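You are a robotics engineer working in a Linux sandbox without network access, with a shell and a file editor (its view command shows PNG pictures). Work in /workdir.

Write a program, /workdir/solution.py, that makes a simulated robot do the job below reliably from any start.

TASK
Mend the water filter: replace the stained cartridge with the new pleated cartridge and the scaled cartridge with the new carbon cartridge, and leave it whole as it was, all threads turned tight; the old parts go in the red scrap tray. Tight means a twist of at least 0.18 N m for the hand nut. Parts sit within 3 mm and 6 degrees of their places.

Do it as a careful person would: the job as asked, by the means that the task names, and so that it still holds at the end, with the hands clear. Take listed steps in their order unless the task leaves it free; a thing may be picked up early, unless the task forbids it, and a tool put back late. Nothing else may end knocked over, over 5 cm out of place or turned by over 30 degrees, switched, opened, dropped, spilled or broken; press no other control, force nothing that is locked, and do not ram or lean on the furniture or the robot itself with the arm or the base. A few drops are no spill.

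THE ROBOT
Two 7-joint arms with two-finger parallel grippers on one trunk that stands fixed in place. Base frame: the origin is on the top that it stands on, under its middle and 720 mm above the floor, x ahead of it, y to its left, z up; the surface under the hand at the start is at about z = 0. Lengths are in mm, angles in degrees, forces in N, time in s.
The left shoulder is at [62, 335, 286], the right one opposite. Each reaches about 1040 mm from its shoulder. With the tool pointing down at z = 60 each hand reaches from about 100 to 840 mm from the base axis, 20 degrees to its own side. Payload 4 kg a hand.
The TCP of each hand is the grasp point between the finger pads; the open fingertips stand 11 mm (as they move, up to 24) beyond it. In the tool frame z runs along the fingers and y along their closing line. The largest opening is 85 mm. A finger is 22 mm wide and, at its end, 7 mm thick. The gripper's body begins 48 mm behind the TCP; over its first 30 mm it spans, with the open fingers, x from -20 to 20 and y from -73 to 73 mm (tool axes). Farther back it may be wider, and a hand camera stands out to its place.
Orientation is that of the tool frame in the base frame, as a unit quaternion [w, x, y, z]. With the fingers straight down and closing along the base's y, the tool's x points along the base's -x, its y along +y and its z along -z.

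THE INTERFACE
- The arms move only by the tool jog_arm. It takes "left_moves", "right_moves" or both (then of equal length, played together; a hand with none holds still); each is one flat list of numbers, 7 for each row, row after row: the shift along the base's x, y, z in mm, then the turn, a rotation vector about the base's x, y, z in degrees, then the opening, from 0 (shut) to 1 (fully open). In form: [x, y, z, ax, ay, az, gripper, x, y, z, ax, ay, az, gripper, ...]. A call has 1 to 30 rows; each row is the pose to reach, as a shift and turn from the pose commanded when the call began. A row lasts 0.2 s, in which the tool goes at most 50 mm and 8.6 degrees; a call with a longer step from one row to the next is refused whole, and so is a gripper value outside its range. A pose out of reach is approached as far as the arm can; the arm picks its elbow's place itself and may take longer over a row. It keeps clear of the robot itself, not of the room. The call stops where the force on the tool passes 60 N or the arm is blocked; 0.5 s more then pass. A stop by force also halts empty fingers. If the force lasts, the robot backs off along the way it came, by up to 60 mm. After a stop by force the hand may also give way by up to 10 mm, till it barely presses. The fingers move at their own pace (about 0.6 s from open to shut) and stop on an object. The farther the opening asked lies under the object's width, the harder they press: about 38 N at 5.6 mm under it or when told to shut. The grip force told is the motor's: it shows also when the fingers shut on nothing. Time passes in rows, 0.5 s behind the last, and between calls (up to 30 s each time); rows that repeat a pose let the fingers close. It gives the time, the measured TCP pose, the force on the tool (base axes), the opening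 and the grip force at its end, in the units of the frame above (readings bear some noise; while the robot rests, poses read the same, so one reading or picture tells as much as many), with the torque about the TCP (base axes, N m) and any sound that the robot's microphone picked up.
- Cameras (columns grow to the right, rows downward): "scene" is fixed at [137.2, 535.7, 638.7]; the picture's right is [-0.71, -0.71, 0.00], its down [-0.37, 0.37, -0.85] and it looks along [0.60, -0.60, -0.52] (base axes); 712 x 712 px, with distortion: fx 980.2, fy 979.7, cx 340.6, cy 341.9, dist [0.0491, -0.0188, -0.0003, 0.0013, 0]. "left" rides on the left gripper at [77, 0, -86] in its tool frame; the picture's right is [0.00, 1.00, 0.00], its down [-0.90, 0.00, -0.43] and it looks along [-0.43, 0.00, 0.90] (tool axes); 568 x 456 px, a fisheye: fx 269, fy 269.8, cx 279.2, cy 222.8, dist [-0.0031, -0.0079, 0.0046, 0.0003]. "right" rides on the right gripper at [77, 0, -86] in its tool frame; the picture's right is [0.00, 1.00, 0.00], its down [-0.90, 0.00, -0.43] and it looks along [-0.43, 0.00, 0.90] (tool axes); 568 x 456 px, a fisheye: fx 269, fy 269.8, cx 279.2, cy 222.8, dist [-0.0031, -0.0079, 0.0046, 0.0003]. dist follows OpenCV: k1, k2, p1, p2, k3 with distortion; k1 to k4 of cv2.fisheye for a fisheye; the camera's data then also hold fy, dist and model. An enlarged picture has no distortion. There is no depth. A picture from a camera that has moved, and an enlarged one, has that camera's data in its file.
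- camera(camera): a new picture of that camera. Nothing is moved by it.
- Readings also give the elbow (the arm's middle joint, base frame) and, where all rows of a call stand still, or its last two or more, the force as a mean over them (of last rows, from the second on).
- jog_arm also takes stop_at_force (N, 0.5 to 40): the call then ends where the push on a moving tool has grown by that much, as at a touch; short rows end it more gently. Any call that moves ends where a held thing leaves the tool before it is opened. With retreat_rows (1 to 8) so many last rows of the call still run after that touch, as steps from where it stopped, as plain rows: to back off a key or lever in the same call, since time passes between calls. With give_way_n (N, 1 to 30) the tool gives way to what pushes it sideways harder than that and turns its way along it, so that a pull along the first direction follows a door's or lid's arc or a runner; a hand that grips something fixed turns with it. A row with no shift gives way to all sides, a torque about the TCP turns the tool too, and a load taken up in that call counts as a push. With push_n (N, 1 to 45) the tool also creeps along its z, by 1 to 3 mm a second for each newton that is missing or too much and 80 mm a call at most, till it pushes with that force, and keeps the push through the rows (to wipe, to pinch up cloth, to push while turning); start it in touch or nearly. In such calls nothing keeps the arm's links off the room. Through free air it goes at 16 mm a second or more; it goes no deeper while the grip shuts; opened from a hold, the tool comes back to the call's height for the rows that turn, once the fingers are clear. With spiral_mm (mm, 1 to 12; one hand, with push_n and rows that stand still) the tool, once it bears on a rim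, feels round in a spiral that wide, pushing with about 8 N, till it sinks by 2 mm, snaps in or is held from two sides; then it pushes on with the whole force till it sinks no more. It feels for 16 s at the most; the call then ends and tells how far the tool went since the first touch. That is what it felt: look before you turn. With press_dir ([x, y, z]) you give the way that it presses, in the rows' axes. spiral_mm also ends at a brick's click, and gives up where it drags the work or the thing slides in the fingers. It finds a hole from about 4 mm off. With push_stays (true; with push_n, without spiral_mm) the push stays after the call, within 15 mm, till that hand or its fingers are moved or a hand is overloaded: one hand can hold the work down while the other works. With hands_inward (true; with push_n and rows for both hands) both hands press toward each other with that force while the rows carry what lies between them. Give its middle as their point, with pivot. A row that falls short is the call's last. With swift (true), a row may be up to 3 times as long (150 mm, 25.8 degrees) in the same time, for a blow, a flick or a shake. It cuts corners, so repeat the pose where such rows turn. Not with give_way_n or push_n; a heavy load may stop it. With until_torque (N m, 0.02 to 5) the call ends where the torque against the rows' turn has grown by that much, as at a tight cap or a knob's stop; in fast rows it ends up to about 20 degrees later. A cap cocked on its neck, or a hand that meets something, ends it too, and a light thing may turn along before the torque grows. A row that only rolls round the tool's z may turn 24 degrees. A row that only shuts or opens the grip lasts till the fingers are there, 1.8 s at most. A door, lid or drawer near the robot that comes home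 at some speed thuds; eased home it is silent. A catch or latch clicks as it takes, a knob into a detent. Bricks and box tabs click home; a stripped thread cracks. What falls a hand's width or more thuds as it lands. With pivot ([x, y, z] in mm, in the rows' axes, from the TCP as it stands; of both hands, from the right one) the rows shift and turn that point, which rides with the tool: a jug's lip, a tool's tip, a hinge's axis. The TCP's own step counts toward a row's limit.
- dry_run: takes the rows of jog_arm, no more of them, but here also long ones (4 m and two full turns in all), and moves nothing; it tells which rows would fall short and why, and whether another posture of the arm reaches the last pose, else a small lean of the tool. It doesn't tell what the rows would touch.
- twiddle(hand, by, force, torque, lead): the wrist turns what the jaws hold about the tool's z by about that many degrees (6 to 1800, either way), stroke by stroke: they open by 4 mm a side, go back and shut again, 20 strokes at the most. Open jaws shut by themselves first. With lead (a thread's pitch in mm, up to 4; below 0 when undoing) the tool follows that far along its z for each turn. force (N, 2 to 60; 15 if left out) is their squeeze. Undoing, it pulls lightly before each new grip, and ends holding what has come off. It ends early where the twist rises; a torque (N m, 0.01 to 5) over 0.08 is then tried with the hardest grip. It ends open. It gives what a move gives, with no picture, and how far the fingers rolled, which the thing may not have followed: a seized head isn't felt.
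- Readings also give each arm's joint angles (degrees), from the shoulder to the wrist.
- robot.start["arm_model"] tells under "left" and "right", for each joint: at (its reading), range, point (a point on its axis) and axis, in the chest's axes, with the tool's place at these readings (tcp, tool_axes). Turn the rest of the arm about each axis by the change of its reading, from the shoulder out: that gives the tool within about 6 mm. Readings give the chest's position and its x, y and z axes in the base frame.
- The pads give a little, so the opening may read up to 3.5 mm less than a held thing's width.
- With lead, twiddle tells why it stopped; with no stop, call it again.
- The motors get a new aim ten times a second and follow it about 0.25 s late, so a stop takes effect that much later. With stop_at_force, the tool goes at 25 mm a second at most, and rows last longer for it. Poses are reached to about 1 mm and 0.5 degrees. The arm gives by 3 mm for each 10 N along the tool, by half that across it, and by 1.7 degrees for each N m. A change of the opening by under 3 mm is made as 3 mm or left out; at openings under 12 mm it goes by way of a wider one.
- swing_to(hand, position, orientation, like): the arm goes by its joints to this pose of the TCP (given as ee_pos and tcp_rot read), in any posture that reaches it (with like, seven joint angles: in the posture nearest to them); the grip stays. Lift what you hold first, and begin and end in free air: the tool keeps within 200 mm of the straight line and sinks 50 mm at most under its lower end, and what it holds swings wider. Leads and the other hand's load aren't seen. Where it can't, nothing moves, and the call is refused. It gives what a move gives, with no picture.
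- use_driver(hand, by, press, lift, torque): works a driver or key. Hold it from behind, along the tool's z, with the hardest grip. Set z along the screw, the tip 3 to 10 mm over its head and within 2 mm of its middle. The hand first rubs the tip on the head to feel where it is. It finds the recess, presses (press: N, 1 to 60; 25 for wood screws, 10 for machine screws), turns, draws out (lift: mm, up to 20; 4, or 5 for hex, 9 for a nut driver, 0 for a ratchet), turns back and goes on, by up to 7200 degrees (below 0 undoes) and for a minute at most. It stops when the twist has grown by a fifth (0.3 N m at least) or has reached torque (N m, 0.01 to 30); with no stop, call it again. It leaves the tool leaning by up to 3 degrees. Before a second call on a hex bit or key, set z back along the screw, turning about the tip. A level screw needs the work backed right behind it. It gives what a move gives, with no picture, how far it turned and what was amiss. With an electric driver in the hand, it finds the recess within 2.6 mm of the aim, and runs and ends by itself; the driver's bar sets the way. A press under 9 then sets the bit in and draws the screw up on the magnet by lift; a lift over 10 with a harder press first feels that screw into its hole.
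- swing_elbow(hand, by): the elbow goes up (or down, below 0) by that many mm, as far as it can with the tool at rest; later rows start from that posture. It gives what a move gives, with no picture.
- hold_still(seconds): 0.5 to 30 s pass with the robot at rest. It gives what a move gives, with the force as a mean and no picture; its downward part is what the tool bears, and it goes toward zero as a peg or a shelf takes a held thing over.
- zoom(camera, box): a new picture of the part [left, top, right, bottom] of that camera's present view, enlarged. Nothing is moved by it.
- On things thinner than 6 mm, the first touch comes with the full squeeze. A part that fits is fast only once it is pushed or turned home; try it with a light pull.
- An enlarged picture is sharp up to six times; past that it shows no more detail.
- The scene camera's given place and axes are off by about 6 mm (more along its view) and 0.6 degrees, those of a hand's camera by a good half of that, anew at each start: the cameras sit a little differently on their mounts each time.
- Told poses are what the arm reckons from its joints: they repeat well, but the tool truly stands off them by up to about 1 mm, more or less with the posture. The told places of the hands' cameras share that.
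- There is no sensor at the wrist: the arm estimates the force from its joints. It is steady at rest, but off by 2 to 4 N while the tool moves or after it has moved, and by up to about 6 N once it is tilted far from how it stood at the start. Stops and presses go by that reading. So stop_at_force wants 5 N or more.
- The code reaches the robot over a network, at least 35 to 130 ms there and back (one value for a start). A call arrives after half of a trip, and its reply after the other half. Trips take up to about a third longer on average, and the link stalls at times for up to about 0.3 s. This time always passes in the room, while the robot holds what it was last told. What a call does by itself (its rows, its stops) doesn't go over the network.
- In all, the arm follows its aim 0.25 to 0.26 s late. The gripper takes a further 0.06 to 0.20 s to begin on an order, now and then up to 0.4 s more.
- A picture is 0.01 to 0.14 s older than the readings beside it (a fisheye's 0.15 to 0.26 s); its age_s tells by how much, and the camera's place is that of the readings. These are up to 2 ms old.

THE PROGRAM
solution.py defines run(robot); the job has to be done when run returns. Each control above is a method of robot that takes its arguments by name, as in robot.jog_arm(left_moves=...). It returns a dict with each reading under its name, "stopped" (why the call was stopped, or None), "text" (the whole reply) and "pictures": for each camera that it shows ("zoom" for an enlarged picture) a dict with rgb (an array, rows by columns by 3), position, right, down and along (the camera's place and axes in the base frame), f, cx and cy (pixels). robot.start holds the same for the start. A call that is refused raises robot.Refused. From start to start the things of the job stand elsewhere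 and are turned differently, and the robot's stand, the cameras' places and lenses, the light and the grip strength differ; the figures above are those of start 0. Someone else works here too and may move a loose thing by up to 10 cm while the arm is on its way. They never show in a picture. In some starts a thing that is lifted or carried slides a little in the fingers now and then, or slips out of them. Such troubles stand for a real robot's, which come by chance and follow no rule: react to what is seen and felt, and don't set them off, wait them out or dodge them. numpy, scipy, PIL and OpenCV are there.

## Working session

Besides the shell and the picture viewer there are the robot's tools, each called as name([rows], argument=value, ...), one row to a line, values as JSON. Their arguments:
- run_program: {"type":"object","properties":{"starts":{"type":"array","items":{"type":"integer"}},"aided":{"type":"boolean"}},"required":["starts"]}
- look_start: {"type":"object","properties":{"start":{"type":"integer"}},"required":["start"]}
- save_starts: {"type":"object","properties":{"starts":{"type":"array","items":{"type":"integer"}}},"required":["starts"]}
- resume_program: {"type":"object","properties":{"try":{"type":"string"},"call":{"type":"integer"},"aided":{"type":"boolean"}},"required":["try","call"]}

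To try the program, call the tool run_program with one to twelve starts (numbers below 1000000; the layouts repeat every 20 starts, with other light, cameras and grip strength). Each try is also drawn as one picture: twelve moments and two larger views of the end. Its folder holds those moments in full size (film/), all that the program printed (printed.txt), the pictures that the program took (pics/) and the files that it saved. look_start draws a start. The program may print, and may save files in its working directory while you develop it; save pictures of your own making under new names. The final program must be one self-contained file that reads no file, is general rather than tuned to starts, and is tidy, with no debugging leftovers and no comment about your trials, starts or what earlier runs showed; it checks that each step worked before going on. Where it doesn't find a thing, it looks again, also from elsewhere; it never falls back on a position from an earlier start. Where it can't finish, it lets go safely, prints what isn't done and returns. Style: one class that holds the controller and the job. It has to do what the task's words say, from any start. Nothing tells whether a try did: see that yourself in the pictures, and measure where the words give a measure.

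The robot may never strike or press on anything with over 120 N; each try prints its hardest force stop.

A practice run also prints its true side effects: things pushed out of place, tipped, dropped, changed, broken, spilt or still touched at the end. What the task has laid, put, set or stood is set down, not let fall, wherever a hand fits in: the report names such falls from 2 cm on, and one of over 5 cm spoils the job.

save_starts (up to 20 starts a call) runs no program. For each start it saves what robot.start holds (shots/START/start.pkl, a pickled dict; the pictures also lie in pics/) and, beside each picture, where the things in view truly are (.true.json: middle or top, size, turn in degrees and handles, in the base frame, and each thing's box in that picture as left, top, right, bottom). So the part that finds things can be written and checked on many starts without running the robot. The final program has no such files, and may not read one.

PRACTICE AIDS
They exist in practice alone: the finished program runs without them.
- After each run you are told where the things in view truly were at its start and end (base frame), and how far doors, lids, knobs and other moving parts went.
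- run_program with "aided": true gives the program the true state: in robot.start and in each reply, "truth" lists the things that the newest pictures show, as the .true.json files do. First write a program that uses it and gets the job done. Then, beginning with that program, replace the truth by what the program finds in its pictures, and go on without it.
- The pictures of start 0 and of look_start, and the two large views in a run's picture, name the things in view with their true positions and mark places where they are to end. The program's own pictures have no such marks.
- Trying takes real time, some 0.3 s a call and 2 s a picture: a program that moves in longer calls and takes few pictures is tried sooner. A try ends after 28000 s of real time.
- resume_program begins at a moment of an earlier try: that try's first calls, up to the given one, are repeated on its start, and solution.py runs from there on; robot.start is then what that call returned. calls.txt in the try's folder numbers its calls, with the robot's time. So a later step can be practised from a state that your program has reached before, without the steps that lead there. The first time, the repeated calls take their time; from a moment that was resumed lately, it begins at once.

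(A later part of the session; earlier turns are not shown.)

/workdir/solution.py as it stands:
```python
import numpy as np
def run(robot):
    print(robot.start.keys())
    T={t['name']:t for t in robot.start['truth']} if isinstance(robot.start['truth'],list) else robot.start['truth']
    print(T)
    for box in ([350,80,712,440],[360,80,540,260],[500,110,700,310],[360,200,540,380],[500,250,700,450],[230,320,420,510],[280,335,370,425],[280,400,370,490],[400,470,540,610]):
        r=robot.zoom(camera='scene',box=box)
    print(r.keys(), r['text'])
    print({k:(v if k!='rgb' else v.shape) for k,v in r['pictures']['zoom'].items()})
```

View /workdir/tmp/a.png

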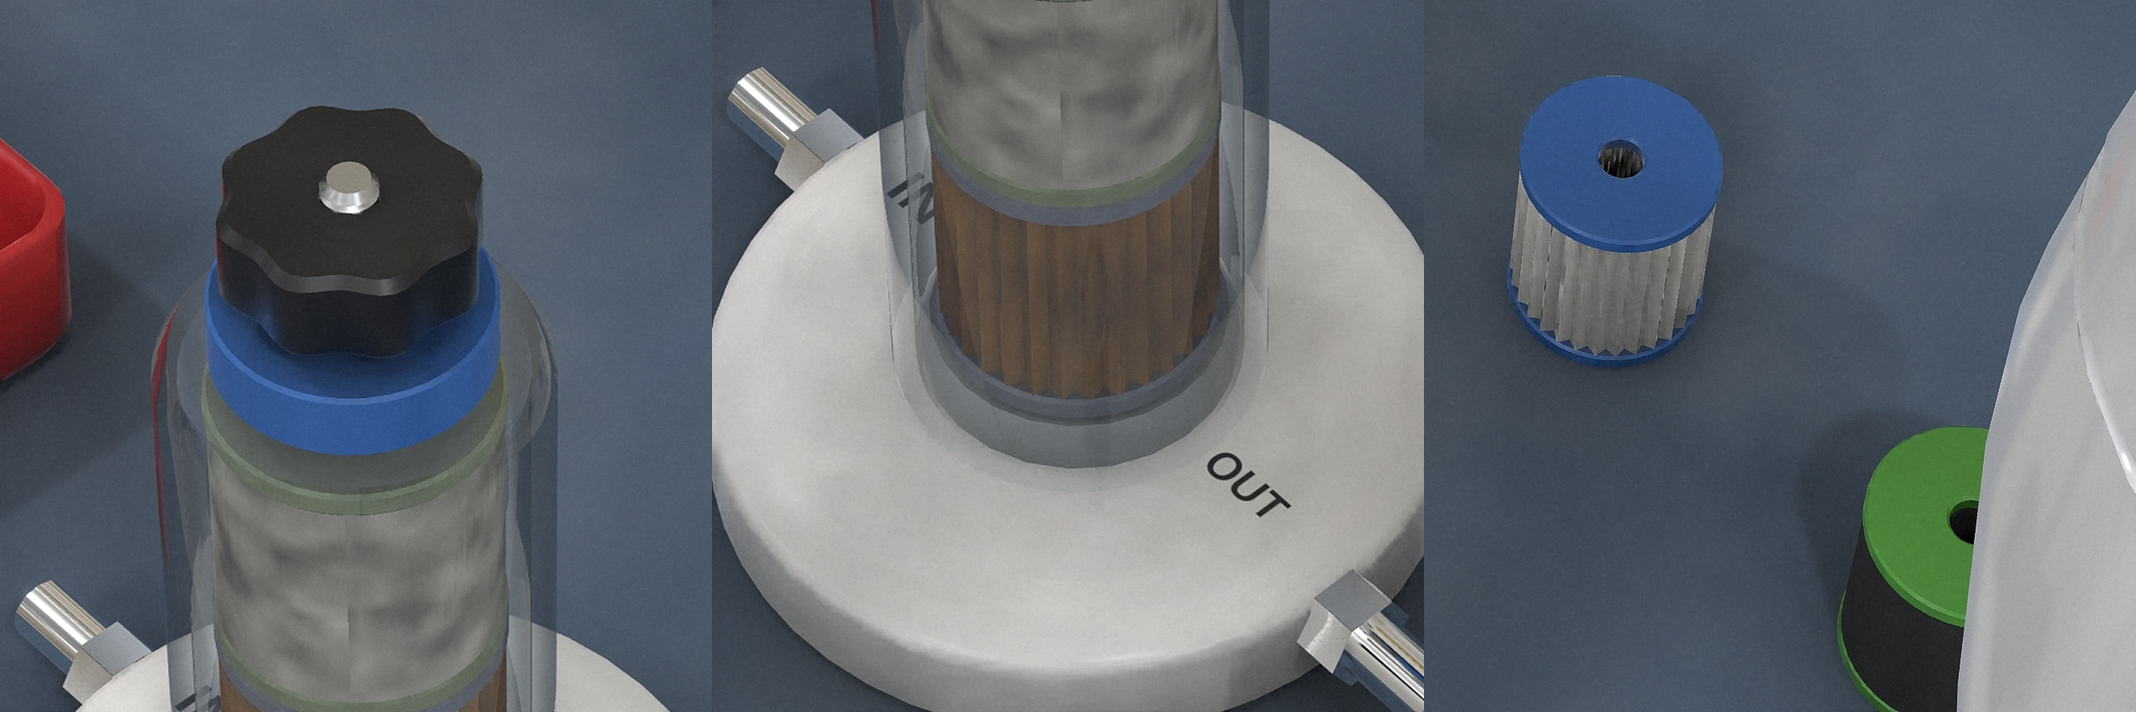

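```bash
cd /workdir; mkdir -p dev; cat > dev/base.py <<'E'
import numpy as np, cv2, pickle
from scipy.spatial.transform import Rotation as Rot
np.set_printoptions(precision=2,suppress=True,linewidth=200)
def rotm(q): return Rot.from_quat([q[1],q[2],q[3],q[0]]).as_matrix()
def quat(R):
    q=Rot.from_matrix(R).as_quat(); return [float(q[3]),float(q[0]),float(q[1]),float(q[2])]
R0=np.diag([-1.,1,-1])
def orient(head,tilt=0):
    return Rot.from_euler('z',head,degrees=True).as_matrix()@Rot.from_euler('y',-tilt,degrees=True).as_matrix()@R0
class B:
    def __init__(s,robot):
        s.r=robot; s.last=dict(robot.start); s.grip={h:min(1,s.last[h+'_opening']/85) for h in('left','right')}; s.n=0
    def take(s,r,tag=''):
        s.n+=1
        s.last.update(r); return r
    def pose(s,h): return np.array(s.last[h+'_ee_pos'],float),rotm(s.last[h+'_tcp_rot'])
    def show(s,h,tag=''):
        l=s.last
        print(s.n,tag,'t',l['clock'],'p',l[h+'_ee_pos'],'q',l[h+'_tcp_rot'],'F',l[h+'_ft_force'],'M',l[h+'_moment'],'op',l[h+'_opening'],l[h+'_grasp_force'],'J',l[h+'_joint angles'],'stop',l['stopped'])
    def truth(s): return {t['name']:t for t in s.last['truth']}
    def go(s,h,p=None,R=None,g=None,v=40,w=7.5,hold=1,**kw):
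        p0,Ra=s.pose(h)
        d=np.zeros(3) if p is None else np.array(p,float)-p0
        rv=np.zeros(3) if R is None else Rot.from_matrix(R@Ra.T).as_rotvec(degrees=True)
        if g is not None: s.grip[h]=g
        n=max(1,int(np.ceil(max(np.linalg.norm(d)/v,np.linalg.norm(rv)/w))))
        if n+hold>30:
            s.go(h,p0+d/2,Rot.from_rotvec(rv/2,degrees=True).as_matrix()@Ra,None,v,w,0,**kw); return s.go(h,p0+d,R,None,v,w,hold,**kw)
        rows=[]
        for i in list(range(1,n+1))+[n]*hold: rows+= [*(d*i/n),*(rv*i/n),s.grip[h]]
        return s.take(s.r.jog_arm(**{h+'_moves':[float(x) for x in rows]},**kw))
    def cam(s,c): return s.take(s.r.camera(camera=c))['pictures'][c]
    def zoom(s,c,box): return s.take(s.r.zoom(camera=c,box=[int(b) for b in box]))['pictures']['zoom']
def proj(pic,P):
    P=np.atleast_2d(np.array(P,float))-pic['position']
    c=P@np.array([pic['right'],pic['down'],pic['along']]).T
    if pic.get('model')=='fisheye':
        r=np.hypot(c[:,0],c[:,1]); th=np.arctan2(r,c[:,2]); k=pic['dist']
        td=th*(1+k[0]*th**2+k[1]*th**4+k[2]*th**6+k[3]*th**8); xy=c[:,:2]*(td/np.maximum(r,1e-9))[:,None]
    else: xy=c[:,:2]/c[:,2:]
    return xy*[pic['f'],pic.get('fy',pic['f'])]+[pic['cx'],pic['cy']]
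E
cat dev/base.py - > solution.py <<'E'
def run(robot):
    b=B(robot); T=b.truth(); n=np.array(T['hand nut']['centre']); h='left'
    r=b.go(h,[n[0],n[1],230],orient(-30),1); print(r.keys(), r['text'], r.get('pictures',{}).keys()); b.show(h)
    r=b.go(h,[n[0],n[1],230],orient(-30),1); b.show(h)
    p=b.cam(h); u=proj(p,n+[0,0,12])[0]; print(u)
    z=b.zoom(h,[u[0]-60,u[1]-48,u[0]+60,u[1]+48]); print({k:(v if k!='rgb' else v.shape) for k,v in z.items()}); print(b.last['text'])
    b.go(h,[n[0],n[1],174],orient(-30),0.65); b.show(h)
    b.go(h,[n[0],n[1],174],orient(-30),0.65); b.show(h)
    p=b.cam(h)
    b.go(h,g=0.3); b.show(h)
    p=b.cam(h)
    for i in range(3):
        r=b.take(robot.twiddle(hand=h,by=-360,force=40,lead=-1.5)); print(r['text']); b.cam(h); print(b.truth().get('hand nut'),b.truth().get('water filter foot'))
    b.cam('scene')
E
```

```text
(no output)
```

run_program(starts=[0], aided=true)

```text
start 0: the program ran to its end; ended at 120 s after 16 calls; force stops 0; side effects: none; picture: runs/003_start0/film.png
truly, at the start (base frame, mm): new pleated cartridge middle [500.0, 25.0, 32.0], turned -177.0 degrees; new carbon cartridge middle [431.0, 6.0, 32.0], turned 45.0 degrees; filter bowl middle [640.0, 15.0, 85.0], turned -180.0 degrees; sealing collar middle [640.0, 15.0, 142.0], turned 180.0 degrees; hand nut middle [640.0, 15.0, 160.0], turned -180.0 degrees; stained cartridge middle [640.0, 15.0, 62.0], turned -180.0 degrees; scaled cartridge middle [640.0, 15.0, 109.0], turned -180.0 degrees; red scrap tray top [830.0, 15.0, 12.0], turned -180.0 degrees
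truly, at the end (base frame, mm): new pleated cartridge middle [500.0, 25.0, 32.0], turned -177.0 degrees; new carbon cartridge middle [431.0, 6.0, 32.0], turned 45.0 degrees; filter bowl middle [640.0, 15.0, 85.0], turned -180.0 degrees; sealing collar middle [641.0, 16.0, 143.0], turned -180.0 degrees; hand nut middle [640.0, 15.0, 163.0], turned 180.0 degrees; stained cartridge middle [640.0, 15.0, 62.0], turned -180.0 degrees; scaled cartridge middle [641.0, 16.0, 109.0], turned -180.0 degrees; red scrap tray top [830.0, 15.0, 12.0], turned -180.0 degrees; water filter foot middle [640.0, 15.0, 90.0], turned -180.0 degrees; blue work board middle [640.0, -35.0, 4.0], turned 180.0 degrees; red scrap tray middle [830.0, 15.0, 23.0], turned -180.0 degrees; water filter leaflet middle [655.0, -328.0, 133.0], turned 180.0 degrees
axes: [[1.0, 0.0, 0.0], [0.0, 1.0, 0.0], [0.0, 0.0, 1.0]]
fingers rolled: -360.0
strokes: 3
{'name': 'hand nut', 'centre': [640.0, 15.0, 161.0], 'size': [36.0, 36.0, 20.0], 'yaw': -180.0, 'tilt': 0, 'foot_top_z': [151.0, 171.0]} {'name': 'water filter foot', 'centre': [640.0, 15.0, 90.0], 'size': [156.0, 112.0, 164.0], 'yaw': -180.0, 'tilt': 0, 'foot_top_z': [8.0, 172.0]}
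clock: 78.0
left_ee_pos: [640.5, 15.0, 177.5]
left_tcp_rot: [-0.003, 0.966, -0.26, -0.007]
left_ft_force: [1.0, 0.6, 0.1]
left_mean force: [1.11, 0.74, -0.1]
left_moment: [-0.04, 0.13, 0.04]
left_opening: 53.7
left_grasp_force: 0.1
left_joint angles: [28.5, 56.8, 0.0, 38.6, 0.1, 85.4, 1.6]
left_elbow: [372.0, 167.0, 516.0]
right_ee_pos: [354.5, -125.5, 399.8]
right_tcp_rot: [0.0, 0.0, 1.0, 0.0]
right_ft_force: [0.1, 0.1, -0.1]
right_mean force: [-0.02, 0.02, 0.01]
right_moment: [-0.02, 0.01, 0.02]
right_opening: 85.3
right_grasp_force: 0.1
right_joint angles: [12.1, 7.5, -26.4, 82.3, 3.3, 91.0, 141.8]
right_elbow: [112.1, -325.0, 703.0]
chest position: [-0.0, -0.1, 285.6]
chest axes: [[1.0, 0.0, 0.0], [0.0, 1.0, 0.0], [0.0, 0.0, 1.0]]
fingers rolled: -360.0
strokes: 4
{'name': 'hand nut', 'centre': [640.0, 15.0, 162.0], 'size': [36.0, 36.0, 20.0], 'yaw': 180.0, 'tilt': 0, 'foot_top_z': [152.0, 172.0]} {'name': 'water filter foot', 'centre': [640.0, 15.0, 90.0], 'size': [156.0, 112.0, 164.0], 'yaw': -180.0, 'tilt': 0, 'foot_top_z': [8.0, 172.0]}
clock: 120.0
left_ee_pos: [639.7, 15.2, 178.6]
left_tcp_rot: [-0.005, 0.965, -0.261, -0.008]
left_ft_force: [1.8, 1.6, 1.3]
left_mean force: [1.9, 1.64, 1.3]
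left_moment: [-0.21, 0.27, 0.01]
left_opening: 53.7
left_grasp_force: 0.0
left_joint angles: [28.0, 56.8, -1.8, 38.3, 1.8, 85.8, 1.2]
left_elbow: [373.0, 168.9, 516.0]
right_ee_pos: [354.5, -125.5, 399.8]
right_tcp_rot: [0.0, 0.0, 1.0, 0.0]
right_ft_force: [0.0, -0.1, 0.0]
right_mean force: [-0.02, -0.01, -0.01]
right_moment: [-0.01, 0.01, 0.03]
right_opening: 85.3
right_grasp_force: 0.0
right_joint angles: [12.1, 7.5, -26.4, 82.3, 3.3, 91.0, 141.8]
right_elbow: [112.1, -325.0, 703.0]
chest position: [-0.0, -0.1, 285.6]
chest axes: [[1.0, 0.0, 0.0], [0.0, 1.0, 0.0], [0.0, 0.0, 1.0]]
fingers rolled: -360.0
strokes: 4
{'name': 'hand nut', 'centre': [640.0, 15.0, 163.0], 'size': [36.0, 36.0, 20.0], 'yaw': 180.0, 'tilt': 0, 'foot_top_z': [154.0, 173.0]} {'name': 'water filter foot', 'centre': [640.0, 15.0, 90.0], 'size': [156.0, 112.0, 164.0], 'yaw': -180.0, 'tilt': 0, 'foot_top_z': [8.0, 172.0]}
```

```bash
cd /workdir/runs/003_start0; head -c 4500 printed.txt; cat calls.txt; ls pics
```

```text
dict_keys(['stopped', 'text', 'clock', 'left_ee_pos', 'left_tcp_rot', 'left_ft_force', 'left_moment', 'left_opening', 'left_grasp_force', 'left_joint angles', 'left_elbow', 'right_ee_pos', 'right_tcp_rot', 'right_ft_force', 'right_moment', 'right_opening', 'right_grasp_force', 'right_joint angles', 'right_elbow', "left joints allow a turn about the tool's z of", 'chest position', 'chest axes', 'truth', 'pictures']) clock: 2.9
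left_ee_pos: [640.5, 14.4, 229.3]
left_tcp_rot: [0.001, 0.258, 0.966, 0.002]
left_ft_force: [0.7, 0.4, -1.1]
left_moment: [-0.18, 0.25, 0.11]
left_opening: 85.3
left_grasp_force: 0.1
left_joint angles: [22.9, 57.1, -23.7, 31.4, 20.0, 93.6, 174.9]
left_elbow: [386.0, 197.9, 517.1]
right_ee_pos: [354.5, -125.5, 399.8]
right_tcp_rot: [0.0, 0.0, 1.0, 0.0]
right_ft_force: [0.0, 0.0, -0.1]
right_moment: [-0.01, -0.01, 0.0]
right_opening: 85.3
right_grasp_force: 0.2
right_joint angles: [12.1, 7.4, -26.3, 82.3, 3.3, 91.0, 141.8]
right_elbow: [112.1, -325.0, 703.0]
left joints allow a turn about the tool's z of: [0.0, -360.0]
chest position: [-0.0, -0.1, 285.6]
chest axes: [[1.0, 0.0, 0.0], [0.0, 1.0, 0.0], [0.0, 0.0, 1.0]] dict_keys([])
1  t 2.9 p [640.5, 14.4, 229.3] q [0.001, 0.258, 0.966, 0.002] F [0.7, 0.4, -1.1] M [-0.18, 0.25, 0.11] op 85.3 0.1 J [22.9, 57.1, -23.7, 31.4, 20.0, 93.6, 174.9] stop None
2  t 3.8 p [640.1, 15.4, 230.8] q [0.0, 0.258, 0.966, -0.002] F [1.0, 0.5, -0.5] M [-0.12, 0.28, 0.11] op 85.3 0.0 J [22.6, 56.9, -23.8, 31.4, 19.6, 93.8, 175.1] stop None
[278.62 234.03]
{'position': array([573.9,  54.3, 317.7]), 'right': array([ 0.5 ,  0.87, -0.  ]), 'down': array([ 0.78, -0.45,  0.43]), 'along': array([ 0.37, -0.22, -0.9 ]), 'f': 1230.6, 'cx': 289.5, 'cy': 230.1, 'age_s': 0.16, 'rgb': (568, 568, 3)}
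4.57 times; it has an f, cx and cy of its own
5  t 5.1 p [639.3, 15.0, 173.4] q [0.0, 0.258, 0.966, -0.002] F [2.1, 1.0, 0.8] M [-0.1, 0.34, -0.1] op 55.1 0.0 J [21.1, 57.8, -23.9, 40.8, 19.9, 84.2, 173.3] stop None
6  t 6.0 p [640.1, 15.5, 174.6] q [0.001, 0.262, 0.965, 0.001] F [1.8, 1.9, -0.5] M [-0.18, 0.21, -0.03] op 55.1 0.1 J [21.3, 57.6, -23.8, 40.9, 20.3, 84.2, 173.7] stop None
8  t 7.5 p [639.8, 15.0, 174.4] q [0.001, 0.262, 0.965, 0.002] F [2.6, 2.4, -0.8] M [-0.32, 0.38, -0.02] op 35.9 35.4 J [21.3, 57.7, -23.8, 40.8, 20.2, 84.3, 173.7] stop None
clock: 35.9
left_ee_pos: [639.9, 15.2, 175.6]
left_tcp_rot: [-0.001, 0.966, -0.26, -0.004]
left_ft_force: [2.1, 0.4, 1.4]
left_mean force: [1.97, 0.56, 1.32]
left_moment: [-0.2, 0.52, -0.09]
left_opening: 53.7
left_grasp_force: 0.1
left_joint angles: [29.6, 56.1, 4.0, 40.2, -3.3, 84.2, 3.1]
left_elbow: [367.0, 162.1, 520.0]
right_ee_pos: [354.5, -125.5, 399.8]
right_tcp_rot: [0.0, 0.0, 1.0, 0.0]
right_ft_force: [0.2, -0.1, 0.1]
right_mean force: [0.04, -0.11, 0.15]
right_moment: [0.02, 0.03, 0.02]
right_opening: 85.3
right_grasp_force: 0.0
right_joint angles: [12.1, 7.5, -26.3, 82.3, 3.3, 91.0, 141.8]
right_elbow: [112.1, -325.0, 703.0]
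chest position: [-0.0, -0.1, 285.6]
chest axes: [[1.0, 0.0, 0.0], [0.0, 1.0, 0.0], [0.0, 0.0, 1.0]]
fingers rolled: -360.0
strokes: 3
{'name': 'hand nut', 'centre': [640.0, 15.0, 161.0], 'size': [36.0, 36.0, 20.0], 'yaw': -180.0, 'tilt': 0, 'foot_top_z': [151.0, 171.0]} {'name': 'water filter foot', 'centre': [640.0, 15.0, 90.0], 'size': [156.0, 112.0, 164.0], 'yaw': -180.0, 'tilt': 0, 'foot_top_z': [8.0, 172.0]}
clock: 78.0
left_ee_pos: [640.5, 15.0, 177.5]
left_tcp_rot: [-0.003, 0.966, -0.26, -0.007]
left_ft_force: [1.0, 0.6, 0.1]
left_mean force: [1.11, 0.74, -0.1]
left_moment: [-0.04, 0.13, 0.04]
left_opening: 53.7
left_grasp_force: 0.1
left_joint angles: [28.5, 56.8, 0.0, 38.6, 0.1, 85.4, 1.6]
left_elbow: [372.0, 167.0, 516.0]
right_ee_pos: [354.5, -125.5, 399.8]
right_tcp_rot: [0.0, 0.0, 1.0, 0.0]
right_ft_force: [0.1, 0.1, -0.1]
right_mean force: [-0.02, 0.02, 0.01]
right_moment: [-0.02, 0.01, 0.02]
right_opening: 85.3
right_grasp_force: 0.1
right_joint angles: [12.1, 7.5, -26.4, 82.3, 3.3, 91.0, 141.8]
right_elbow: [112.1, -325.0, 703.0]
chest position: [-0.0, -0.1, 285.6]
chest axes: [[1.0, 0.0, 0.0], [0.0, 1.0, 0.0], [0.0, 0.0, 1.0]]
fingers rolled: -360.0
strokes: 4
{'name': 'hand nut', 'centre': [640.0, 15.0, 162.0], 'size': [36.0, 36.0, 20.0], 'yaw': 180.0, 'tilt': 0, 'foot_top_z': [152.0, 172.0]} {'name': 'water filter foot', 'centre': [640.0, 15.0, 90.0], 'size': [156.0, 112.0, 164.0], 'yaw': -180.0, 'tilt': 0, 'foot_top_z': [8.0, 172.0]}
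clock: 120.0
left_ee_pos: [639.7, 15.2, 178.6]
1 2.9 s jog_arm
2 3.8 s jog_arm
3 3.9 s camera
4 3.9 s zoom
5 5.1 s jog_arm
6 6.0 s jog_arm
7 6.1 s camera
8 7.5 s jog_arm
9 7.5 s camera
10 35.9 s twiddle
11 35.9 s camera
12 78.0 s twiddle
13 78.1 s camera
14 120.0 s twiddle
15 120.1 s camera
16 120.2 s camera
000_left.json
000_left.png
000_right.json
000_right.png
000_scene.json
000_scene.png
003_left.json
003_left.png
004_zoom.json
004_zoom.png
008_left.json
008_left.png
010_left.json
010_left.png
013_left.json
013_left.png
016_left.json
016_left.png
019_left.json
019_left.png
020_scene.json
020_scene.png
```

View /workdir/runs/003_start0/film.png

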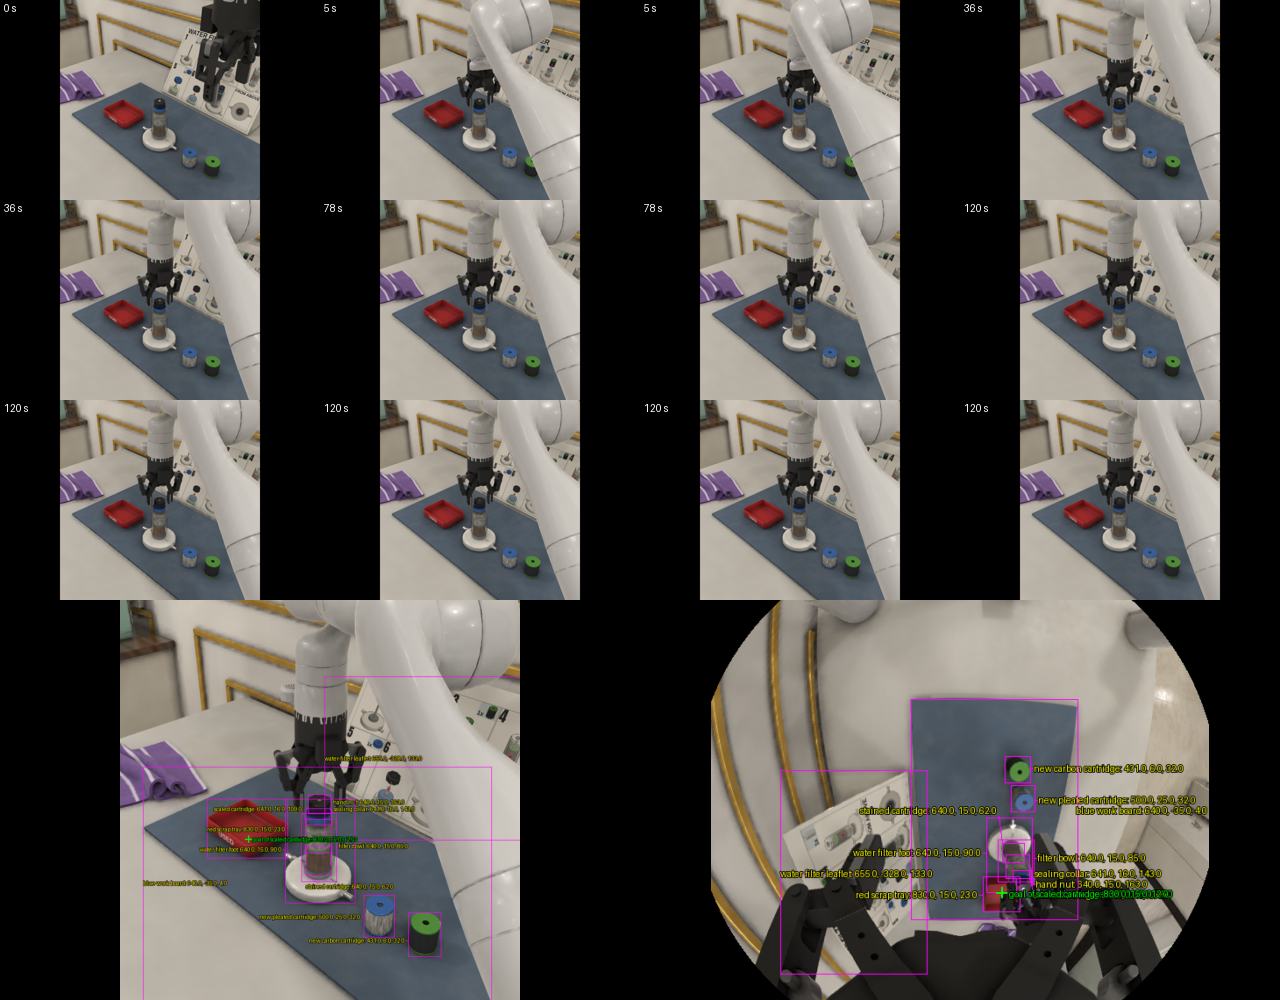

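```bash
cd /workdir; cat > dev/mont.py <<'E'
import sys,cv2,numpy as np
out=sys.argv[1]; cols=int(sys.argv[2]); S=int(sys.argv[3]); fs=sys.argv[4:]
ims=[]
for f in fs:
    im=cv2.imread(f); k=S/max(im.shape[:2]); im=cv2.resize(im,None,fx=k,fy=k,interpolation=cv2.INTER_AREA if k<1 else cv2.INTER_CUBIC)
    c=np.zeros((S,S,3),np.uint8); c[:im.shape[0],:im.shape[1]]=im[:S,:S]; cv2.putText(c,f.split('/')[-1][:-4],(3,14),0,0.45,(0,255,255),1); ims.append(c)
while len(ims)%cols: ims.append(np.zeros((S,S,3),np.uint8))
cv2.imwrite(out,np.vstack([np.hstack(ims[i:i+cols]) for i in range(0,len(ims),cols)]))
E
python3 dev/mont.py tmp/a.png 3 568 runs/003_start0/pics/{003_left,004_zoom,010_left}.png
```

```text
(no output)
```

View /workdir/tmp/a.png

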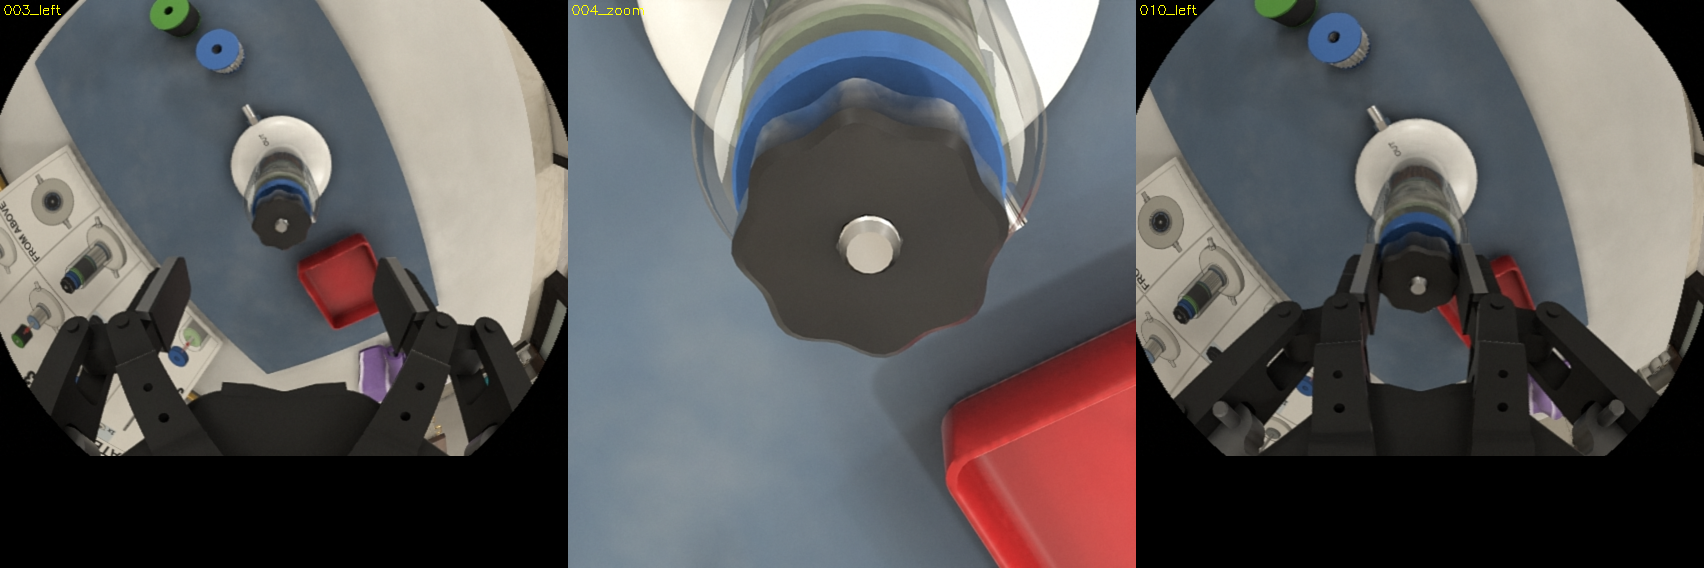

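```bash
cd /workdir; cat dev/base.py - > solution.py <<'E'
def short(r): return ' | '.join(l for l in r['text'].split('\n') if not l.startswith(('right','chest','left_')))
def run(robot):
    b=B(robot); h='left'
    for i in range(6):
        r=b.take(robot.twiddle(hand=h,by=-720,force=15,lead=-1.25)); print(short(r)); b.show(h); b.cam(h); print(b.truth().get('hand nut'))
        if b.last['left_grasp_force']>1: break
E
```

```text
(no output)
```

resume_program(try="003_start0", call=14, aided=true)

```text
start 0: the program ran to its end; ended at 236 s after 4 calls; force stops 0; side effects: wf nut is still touched; picture: runs/004_start0/film.png
truly, at the start (base frame, mm): new pleated cartridge middle [500.0, 25.0, 32.0], turned -177.0 degrees; new carbon cartridge middle [431.0, 6.0, 32.0], turned 45.0 degrees; filter bowl middle [640.0, 15.0, 85.0], turned -180.0 degrees; sealing collar middle [640.0, 15.0, 142.0], turned 180.0 degrees; hand nut middle [640.0, 15.0, 160.0], turned -180.0 degrees; stained cartridge middle [640.0, 15.0, 62.0], turned -180.0 degrees; scaled cartridge middle [640.0, 15.0, 109.0], turned -180.0 degrees; red scrap tray top [830.0, 15.0, 12.0], turned -180.0 degrees
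truly, at the end (base frame, mm): new pleated cartridge middle [500.0, 25.0, 32.0], turned -177.0 degrees; new carbon cartridge middle [431.0, 6.0, 32.0], turned 45.0 degrees; filter bowl middle [640.0, 15.0, 85.0], turned -180.0 degrees; sealing collar middle [640.0, 16.0, 143.0], turned -180.0 degrees; hand nut middle [640.0, 15.0, 172.0], turned -9.0 degrees; stained cartridge middle [640.0, 15.0, 62.0], turned -180.0 degrees; scaled cartridge middle [640.0, 15.0, 109.0], turned -180.0 degrees; red scrap tray top [830.0, 15.0, 12.0], turned -180.0 degrees; water filter foot middle [640.0, 15.0, 90.0], turned -180.0 degrees; blue work board middle [640.0, -35.0, 4.0], turned -180.0 degrees; red scrap tray middle [830.0, 15.0, 23.0], turned -180.0 degrees; water filter leaflet middle [655.0, -328.0, 133.0], turned 180.0 degrees
clock: 193.2 | fingers rolled: -720.0 | strokes: 6
1  t 193.2 p [640.0, 14.9, 180.8] q [-0.01, 0.965, -0.261, -0.012] F [1.2, 1.3, 0.5] M [-0.23, 0.15, -0.02] op 53.7 0.1 J [28.0, 57.6, -2.7, 36.3, 3.1, 87.7, 0.6] stop None
{'name': 'hand nut', 'centre': [640.0, 15.0, 166.0], 'size': [36.0, 36.0, 20.0], 'yaw': 180.0, 'tilt': 0, 'foot_top_z': [156.0, 176.0]}
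clock: 236.2 | fingers rolled: -530.0 | strokes: 4 | stopped: it has come off its thread and is still held
3  t 236.2 p [640.6, 14.6, 186.9] q [-0.012, 0.345, 0.939, 0.007] F [2.2, 1.3, -0.2] M [-0.35, 0.48, -0.11] op 35.9 37.6 J [35.4, 58.1, 24.5, 35.8, -19.8, 90.1, -161.0] stop it has come off its thread and is still held
{'name': 'hand nut', 'centre': [640.0, 15.0, 172.0], 'size': [36.0, 36.0, 20.0], 'yaw': -9.0, 'tilt': 3, 'foot_top_z': [161.0, 184.0]}
```

```bash
cd /workdir; cat > dev/kin.py <<'E'
import numpy as np,pickle
from scipy.spatial.transform import Rotation as Rot
np.set_printoptions(precision=2,suppress=True,linewidth=200)
d=pickle.load(open('shots/0/start.pkl','rb'))
for h in('left','right'):
    m=d['arm_model'][h]
    R=np.eye(3);t=np.zeros(3);P=[];A=[]
    for q,p,a in zip(m['at'],m['point'],m['axis']):
        p=R@p+t;a=R@a;P.append(p);A.append(a)
        Q=Rot.from_rotvec(-q*a/np.linalg.norm(a),degrees=True).as_matrix()
        R=Q@R;t=Q@(t-p)+p
    print(h);print(np.array(P));print(np.array(A));print(R@m['tcp']+t);print(R@np.array(m['tool_axes']).T)
E
python3 dev/kin.py; python3 -c "
import cv2
im=cv2.imread('shots/15/pics/000_scene.png')[60:360,0:300]; im2=cv2.imread('shots/3/pics/000_scene.png')[0:300,0:300]; im3=cv2.imread('shots/11/pics/000_scene.png')[280:580,0:300]
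import numpy as np
cv2.imwrite('tmp/a.png',cv2.resize(np.hstack([im,im2,im3]),None,fx=2,fy=2,interpolation=cv2.INTER_CUBIC))"
```

```text
left
[[  60.    330.   -128.3 ]
 [  60.01  335.37    0.  ]
 [  60.05  341.74  210.41]
 [  60.01  335.39  420.81]
 [  60.02  329.03  629.24]
 [  60.01  328.8   735.12]
 [  60.    328.62  902.62]]
[[ 0.  0. -1.]
 [-0.  1.  0.]
 [-0.  0.  1.]
 [-0.  1.  0.]
 [ 0. -0.  1.]
 [-0.  1.  0.]
 [ 0. -0.  1.]]
[  60.04  328.57 1044.62]
[[-1.  0.  0.]
 [-0. -1. -0.]
 [ 0. -0.  1.]]
right
[[  60.   -330.   -128.3 ]
 [  59.97 -335.41    0.  ]
 [  60.02 -341.78  210.39]
 [  59.96 -335.37  420.79]
 [  59.92 -328.93  629.29]
 [  59.9  -328.79  735.26]
 [  59.9  -328.61  902.76]]
[[ 0.  0.  1.]
 [-0.  1.  0.]
 [-0. -0. -1.]
 [-0.  1. -0.]
 [ 0. -0. -1.]
 [-0.  1. -0.]
 [-0. -0. -1.]]
[  59.88 -328.53 1044.76]
[[-1.  0.  0.]
 [-0. -1.  0.]
 [ 0.  0.  1.]]
```

View /workdir/tmp/a.png

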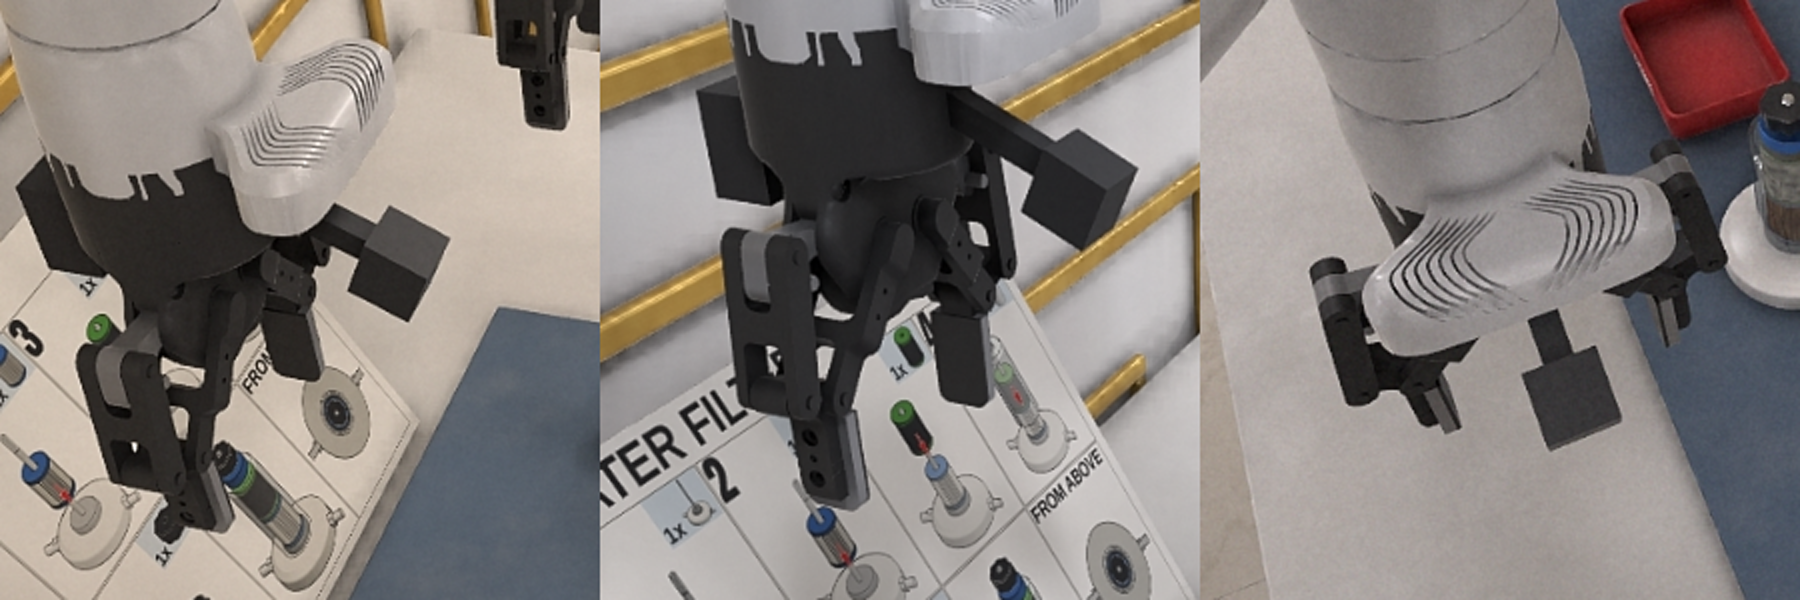

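```bash
cd /workdir; cat > dev/base2.py <<'E'
def Rz(a): return Rot.from_euler('z',a,degrees=True).as_matrix()
def Ry(a): return Rot.from_euler('y',a,degrees=True).as_matrix()
def tool(head,tilt=0): return Rz(head)@Ry(-tilt)@np.diag([1.,-1,-1])
SH={'left':np.array([60,330,285.7]),'right':np.array([60,-330,285.7])}
SG={'left':np.array([-1,1,1,1,1,1,1.]),'right':np.array([1,1,-1,1,-1,1,-1.])}
def ik(h,p,R,br):
    w=np.array(p)-309.5*R[:,2]-SH[h]; d=np.linalg.norm(w); a,b=420.8,314.3
    if not 243<d<735: return None
    phi=np.degrees(np.arctan2(w[1],w[0])); be=np.degrees(np.arccos((d*d-a*a-b*b)/(2*a*b)))
    al=np.degrees(np.arctan2(np.hypot(w[0],w[1]),w[2])-np.arccos((a*a+d*d-b*b)/(2*a*d)))
    W=(Rz(phi)@Ry(al+be)).T@R@np.diag([-1,-1,1.])
    c6=br*np.degrees(np.arccos(W[2,2])); c5=np.degrees(np.arctan2(br*W[1,2],br*W[0,2])); c7=np.degrees(np.arctan2(br*W[2,1],-br*W[2,0]))
    return SG[h]*[phi,al,0,be,c5,c6,c7]
E
cat dev/base.py dev/base2.py - > tmp/t.py <<'E'
print(ik('left',[334.3, 172.7, 412.1],R0,1), ik('right',[354.5, -125.5, 399.8],R0,1))
for name,xy in (('A filt',(640,15)),('A tray',(830,15)),('A cart',(420,0)),('B filt',(285,40)),('B tray',(285,230)),('B cart',(290,-180))):
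    print(name)
    for hd in range(-180,180,20):
        R=tool(hd,40); o=[]
        for br in(1,-1):
            q=[ik('left',np.array([*xy,z])-8*R[:,2],R,br) for z in (45,260)]
            if any(x is None for x in q): o.append(' '*56); continue
            ok=all(abs(x[4])<165 and abs(x[6])<165 and abs(x[5])<110 and x[3]<138 and x[3]>20 for x in q) and np.abs(q[0]-q[1]).max()<150
            o.append((' '.join('%4d'%v for v in q[0][[0,3,4,5,6]])+' |'+' '.join('%4d'%v for v in q[1][[0,3,4,5,6]])).ljust(56) if ok else ' '*56)
        if ''.join(o).strip(): print('%5d'%hd,o[0],'#',o[1])
E
python3 tmp/t.py
```

```text
[ 29.83   0.31   0.    86.94   0.    92.75 150.17] [ 34.78   6.04  -0.    83.02  -0.    90.94 145.22]
A filt
 -100   10   64  -46   62  115 |  10   51  -40   81   96       #   10   64  133  -62  -64 |  10   51  139  -81  -83      
  -80   11   82  -61   43  115 |  11   72  -43   60   87       #   11   82  118  -43  -64 |  11   72  136  -60  -92      
  -60   16   96  -86   26  122 |  16   85  -43   40   72       #   16   96   93  -26  -57 |  16   85  136  -40 -107      
  -40   23  103 -135   15  148 |  23   93  -27   23   38       #   23  103   44  -15  -31 |  23   93  152  -23 -141      
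  -20   32  104  145   14 -156 |  32   93   21   21  -29       #   32  104  -34  -14   23 |  32   93 -158  -21  150      
    0   39   97   91   24 -124 |  39   87   42   37  -68       #   39   97  -88  -24   55 |  39   87 -137  -37  111      
   20   44   85   63   40 -115 |  44   74   43   57  -85       #   44   85 -116  -40   64 |  44   74 -136  -57   94      
   40   46   67   48   59 -115 |  46   55   40   78  -95       #   46   67 -131  -59   64 |  46   55 -139  -78   84      
   60   45   42   38   80 -117 |  45   23   39  103  -99       #   45   42 -141  -80   62 |  45   23 -140 -103   80      
A tray
  -60   11   44  -43   44   74 |  11   26  -31   66   54       #   11   44  136  -44 -105 |  11   26  148  -66 -125      
  -40   16   59  -40   23   56 |  16   46  -20   46   32       #   16   59  139  -23 -123 |  16   46  159  -46 -147      
  -20   22   63    8   13  -10 |  22   51    3   39   -4       #                                                         
    0   29   57   42   27  -62 |  29   43   24   49  -39       #   29   57 -137  -27  117 |  29   43 -155  -49  140      
A cart
 -160   25   68  -27   81  146 |  25   57  -28  105  134       #   25   68  152  -81  -33 |  25   57  151 -105  -45      
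 -140   21   83  -37   68  141 |  21   72  -34   90  125       #   21   83  142  -68  -38 |  21   72  145  -90  -54      
 -120   18   98  -50   54  140 |  18   88  -40   75  116       #   18   98  129  -54  -39 |  18   88  139  -75  -63      
 -100   18  112  -72   41  146 |  18  102  -47   60  107       #   18  112  107  -41  -33 |  18  102  132  -60  -72      
  -80   21  125 -107   34  162 |  21  113  -53   42   96       #   21  125   72  -34  -17 |  21  113  126  -42  -83      
  -60                                                          #   30  134   31  -36   -3 |  30  121  126  -23 -106      
  -20                                                          #   57  132  -41  -35    5 |  57  120 -125  -28   98      
    0   64  122   97   35 -157 |  64  111   52   47  -99       #   64  122  -82  -35   22 |  64  111 -127  -47   80      
   20   67  109   66   44 -144 |  67   98   45   64 -110       #   67  109 -113  -44   35 |  67   98 -134  -64   69      
   40   66   94   46   57 -140 |  66   84   38   79 -118       #   66   94 -133  -57   39 |  66   84 -141  -79   61      
   60   63   79   34   71 -142 |  63   69   32   94 -127       #   63   79 -145  -71   37 |  63   69 -147  -94   52      
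   80   58   65   25   85 -148 |  58   53   26  108 -136       #   58   65 -154  -85   31 |  58   53 -153 -108   43      
B filt
 -180   34   91  -22   72  159 |  34   81  -21   99  149       #   34   91  157  -72  -20 |  34   81  158  -99  -30      
 -160   27  101  -32   62  155 |  27   91  -28   90  139       #   27  101  147  -62  -24 |  27   91  151  -90  -40      
 -140   22  113  -45   52  156 |  22  102  -35   79  131       #   22  113  134  -52  -23 |  22  102  144  -79  -48      
 -120   19  126  -66   43  163 |  19  114  -42   68  123       #   19  126  113  -43  -16 |  19  114  137  -68  -56      
    0                                                          #   85  136  -88  -39    3 |  85  122 -131  -58   64      
   20   84  123   61   45 -161 |  84  111   41   70 -124       #   84  123 -118  -45   18 |  84  111 -138  -70   55      
   40   80  110   42   54 -155 |  80  100   33   81 -133       #   80  110 -137  -54   24 |  80  100 -146  -81   46      
   60   75   99   29   65 -156 |  75   89   26   92 -141       #   75   99 -150  -65   23 |  75   89 -153  -92   38      
   80   68   89   20   73 -161 |  68   79   19  100 -151       #   68   89 -159  -73   18 |  68   79 -160 -100   28      
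B tray
 -160                                                          #    4  112  162  -60  -10 |   4  101  164  -93  -19      
 -140                                                          #   -4  119  152  -54  -11 |  -4  108  158  -88  -28      
 -120                                                          #  -13  128  140  -47   -9 | -13  115  151  -82  -35      
   60                                                          #   66  134 -130  -42    5 |  66  121 -148  -78   39      
   80                                                          #   57  124 -145  -50   11 |  57  112 -154  -85   32      
  100                                                          #   49  116 -156  -57   11 |  49  105 -160  -90   24      
B cart
 -160   46   68  -37   73  132 |  46   57  -36   94  116       #   46   68  142  -73  -47 |  46   57  143  -94  -63      
 -140   44   86  -50   56  130 |  44   75  -41   76  108       #   44   86  129  -56  -49 |  44   75  138  -76  -71      
 -120   45  101  -69   41  134 |  45   91  -46   58   99       #   45  101  110  -41  -45 |  45   91  133  -58  -80      
 -100   49  114 -103   30  148 |  49  103  -50   39   86       #   49  114   76  -30  -31 |  49  103  129  -39  -93      
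  -80                                                          #   57  122   32  -27  -11 |  57  111  136  -20 -121      
  -60                                                          #   68  124  -12  -27    4 |  68  112 -156  -14  149      
  -40   78  118  121   28 -156 |  78  107   50   31  -77       #   78  118  -58  -28   23 |  78  107 -129  -31  102      
  -20   85  107   82   36 -138 |  85   97   48   50  -94       #   85  107  -97  -36   41 |  85   97 -131  -50   85      
    0   87   93   57   49 -131 |  87   83   43   68 -105       #   87   93 -122  -49   48 |  87   83 -136  -68   74      
   20   86   76   42   65 -131 |  86   65   38   86 -113       #   86   76 -137  -65   48 |  86   65 -141  -86   66      
   40   83   57   32   82 -135 |  83   44   33  104 -121       #   83   57 -147  -82   44 |  83   44 -146 -104   58      
```

```bash
cd /workdir; cat runs/004_start0/calls.txt | tail -6; cat > dev/exp1.py <<'E'
def short(r): return ' | '.join(l for l in r['text'].split('\n') if not l.startswith(('right','chest','left_')))
def run(robot):
    b=B(robot); h='left'; b.grip[h]=0
    def snap(P,half=50):
        p=b.cam(h); u=proj(p,P)[0]; return b.zoom(h,[u[0]-half,u[1]-half,u[0]+half,u[1]+half])
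    def tr(*names):
        T=b.truth()
        for n in names: print('     ',T.get(n))
    def at(x,y,z,R): return np.array([x,y,z])-8*R[:,2]
    def down(p,f=8):
        r=b.go(h,p,v=5,stop_at_force=f); b.show(h,'down'); print('    ',short(r))
    def swing(p,R,br):
        q=ik(h,p,R,br); r=b.take(robot.swing_to(hand=h,position=[float(v) for v in p],orientation=quat(R),like=[float(v) for v in q])); b.show(h,'swing'); print('    ',q,short(r))
    p,R=b.pose(h); hd=np.degrees(np.arctan2(R[1,0],R[0,0])); print(hd)
    R=tool(hd)
    b.go(h,[640,15,215],R,v=10); b.show(h,'lift'); snap([640,15,208]); tr('hand nut')
    b.go(h,[640,-110,215],R); b.go(h,[640,-110,45],R); down([640,-110,25]); b.go(h,g=0.65); b.show(h,'open'); b.go(h,[640,-110,100]); snap([640,-110,28]); tr('hand nut')
    R=tool(-25); b.go(h,[640,-110,215],R,w=20*0+8); b.go(h,[640,15,215],R); snap([640,15,160]); b.go(h,[640,15,163],R,v=10); b.go(h,g=0); b.show(h,'grip collar'); snap([640,15,150])
    b.go(h,[640,15,220],R,v=10); b.show(h,'lift'); snap([640,15,207]); tr('sealing collar')
    b.go(h,[560,-110,220],R); b.go(h,[560,-110,50],R); down([560,-110,28]); b.go(h,g=0.65); b.show(h,'open'); b.go(h,[560,-110,100]); snap([560,-110,22]); tr('sealing collar')
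    b.go(h,[560,-50,300],R,g=1)
    R=tool(20,40); swing(at(640,15,280,R),R,-1); snap([640,15,172],30)
    b.go(h,at(640,15,200,R),R); snap([640,15,172]); down(at(640,15,117,R)); snap([640,15,139],90); b.go(h,g=0); b.show(h,'grip bowl'); snap([640,15,139],90)
    b.go(h,at(640,15,277,R),R,v=10); b.show(h,'lift'); snap([640,15,300],90); tr('filter bowl')
    b.go(h,at(730,-110,277,R),R); b.go(h,at(730,-110,110,R),R); down(at(730,-110,85,R)); b.go(h,g=1); b.go(h,at(730,-110,200,R),R); snap([730,-110,117],60); tr('filter bowl')
    b.go(h,at(730,-110,240,R),R,g=0.75); b.go(h,at(640,15,240,R),R); snap([640,15,172],30); b.go(h,at(640,15,160,R),R); down(at(640,15,120,R)); b.go(h,g=0); b.show(h,'grip scaled'); snap([640,15,132],60)
    b.go(h,at(640,15,215,R),R,v=10); b.show(h,'lift'); snap([640,15,227],60); snap([640,15,172],20); tr('scaled cartridge')
    R2=tool(5,40); b.go(h,at(860,15,215,R2),R2); b.show(h); b.go(h,at(860,15,65,R2),R2); down(at(860,15,40,R2)); b.go(h,g=0.62); b.go(h,at(860,15,230,R2),R2); tr('scaled cartridge'); b.cam(h)
    b.go(h,at(640,15,230,R),R,g=0.75); snap([640,15,172],30); b.go(h,at(640,15,120,R),R); down(at(640,15,73,R)); b.cam('scene'); b.go(h,g=0); b.show(h,'grip stained'); snap([640,15,85],60)
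    b.go(h,at(640,15,215,R),R,v=10); b.show(h,'lift'); snap([640,15,227],60); snap([640,15,172],20); tr('stained cartridge')
    b.go(h,at(805,15,215,R2),R2); b.go(h,at(805,15,65,R2),R2); down(at(805,15,40,R2)); b.go(h,g=0.62); b.go(h,at(805,15,230,R2),R2); b.cam(h); tr('stained cartridge')
    b.go(h,at(640,15,230,R),R,g=0.75); snap([640,15,172],30)
E
cat dev/base.py dev/base2.py dev/exp1.py > solution.py
```

```text
13 78.1 s camera
14 120.0 s twiddle
15 193.2 s twiddle
16 193.2 s camera
17 236.2 s twiddle
18 236.2 s camera
```

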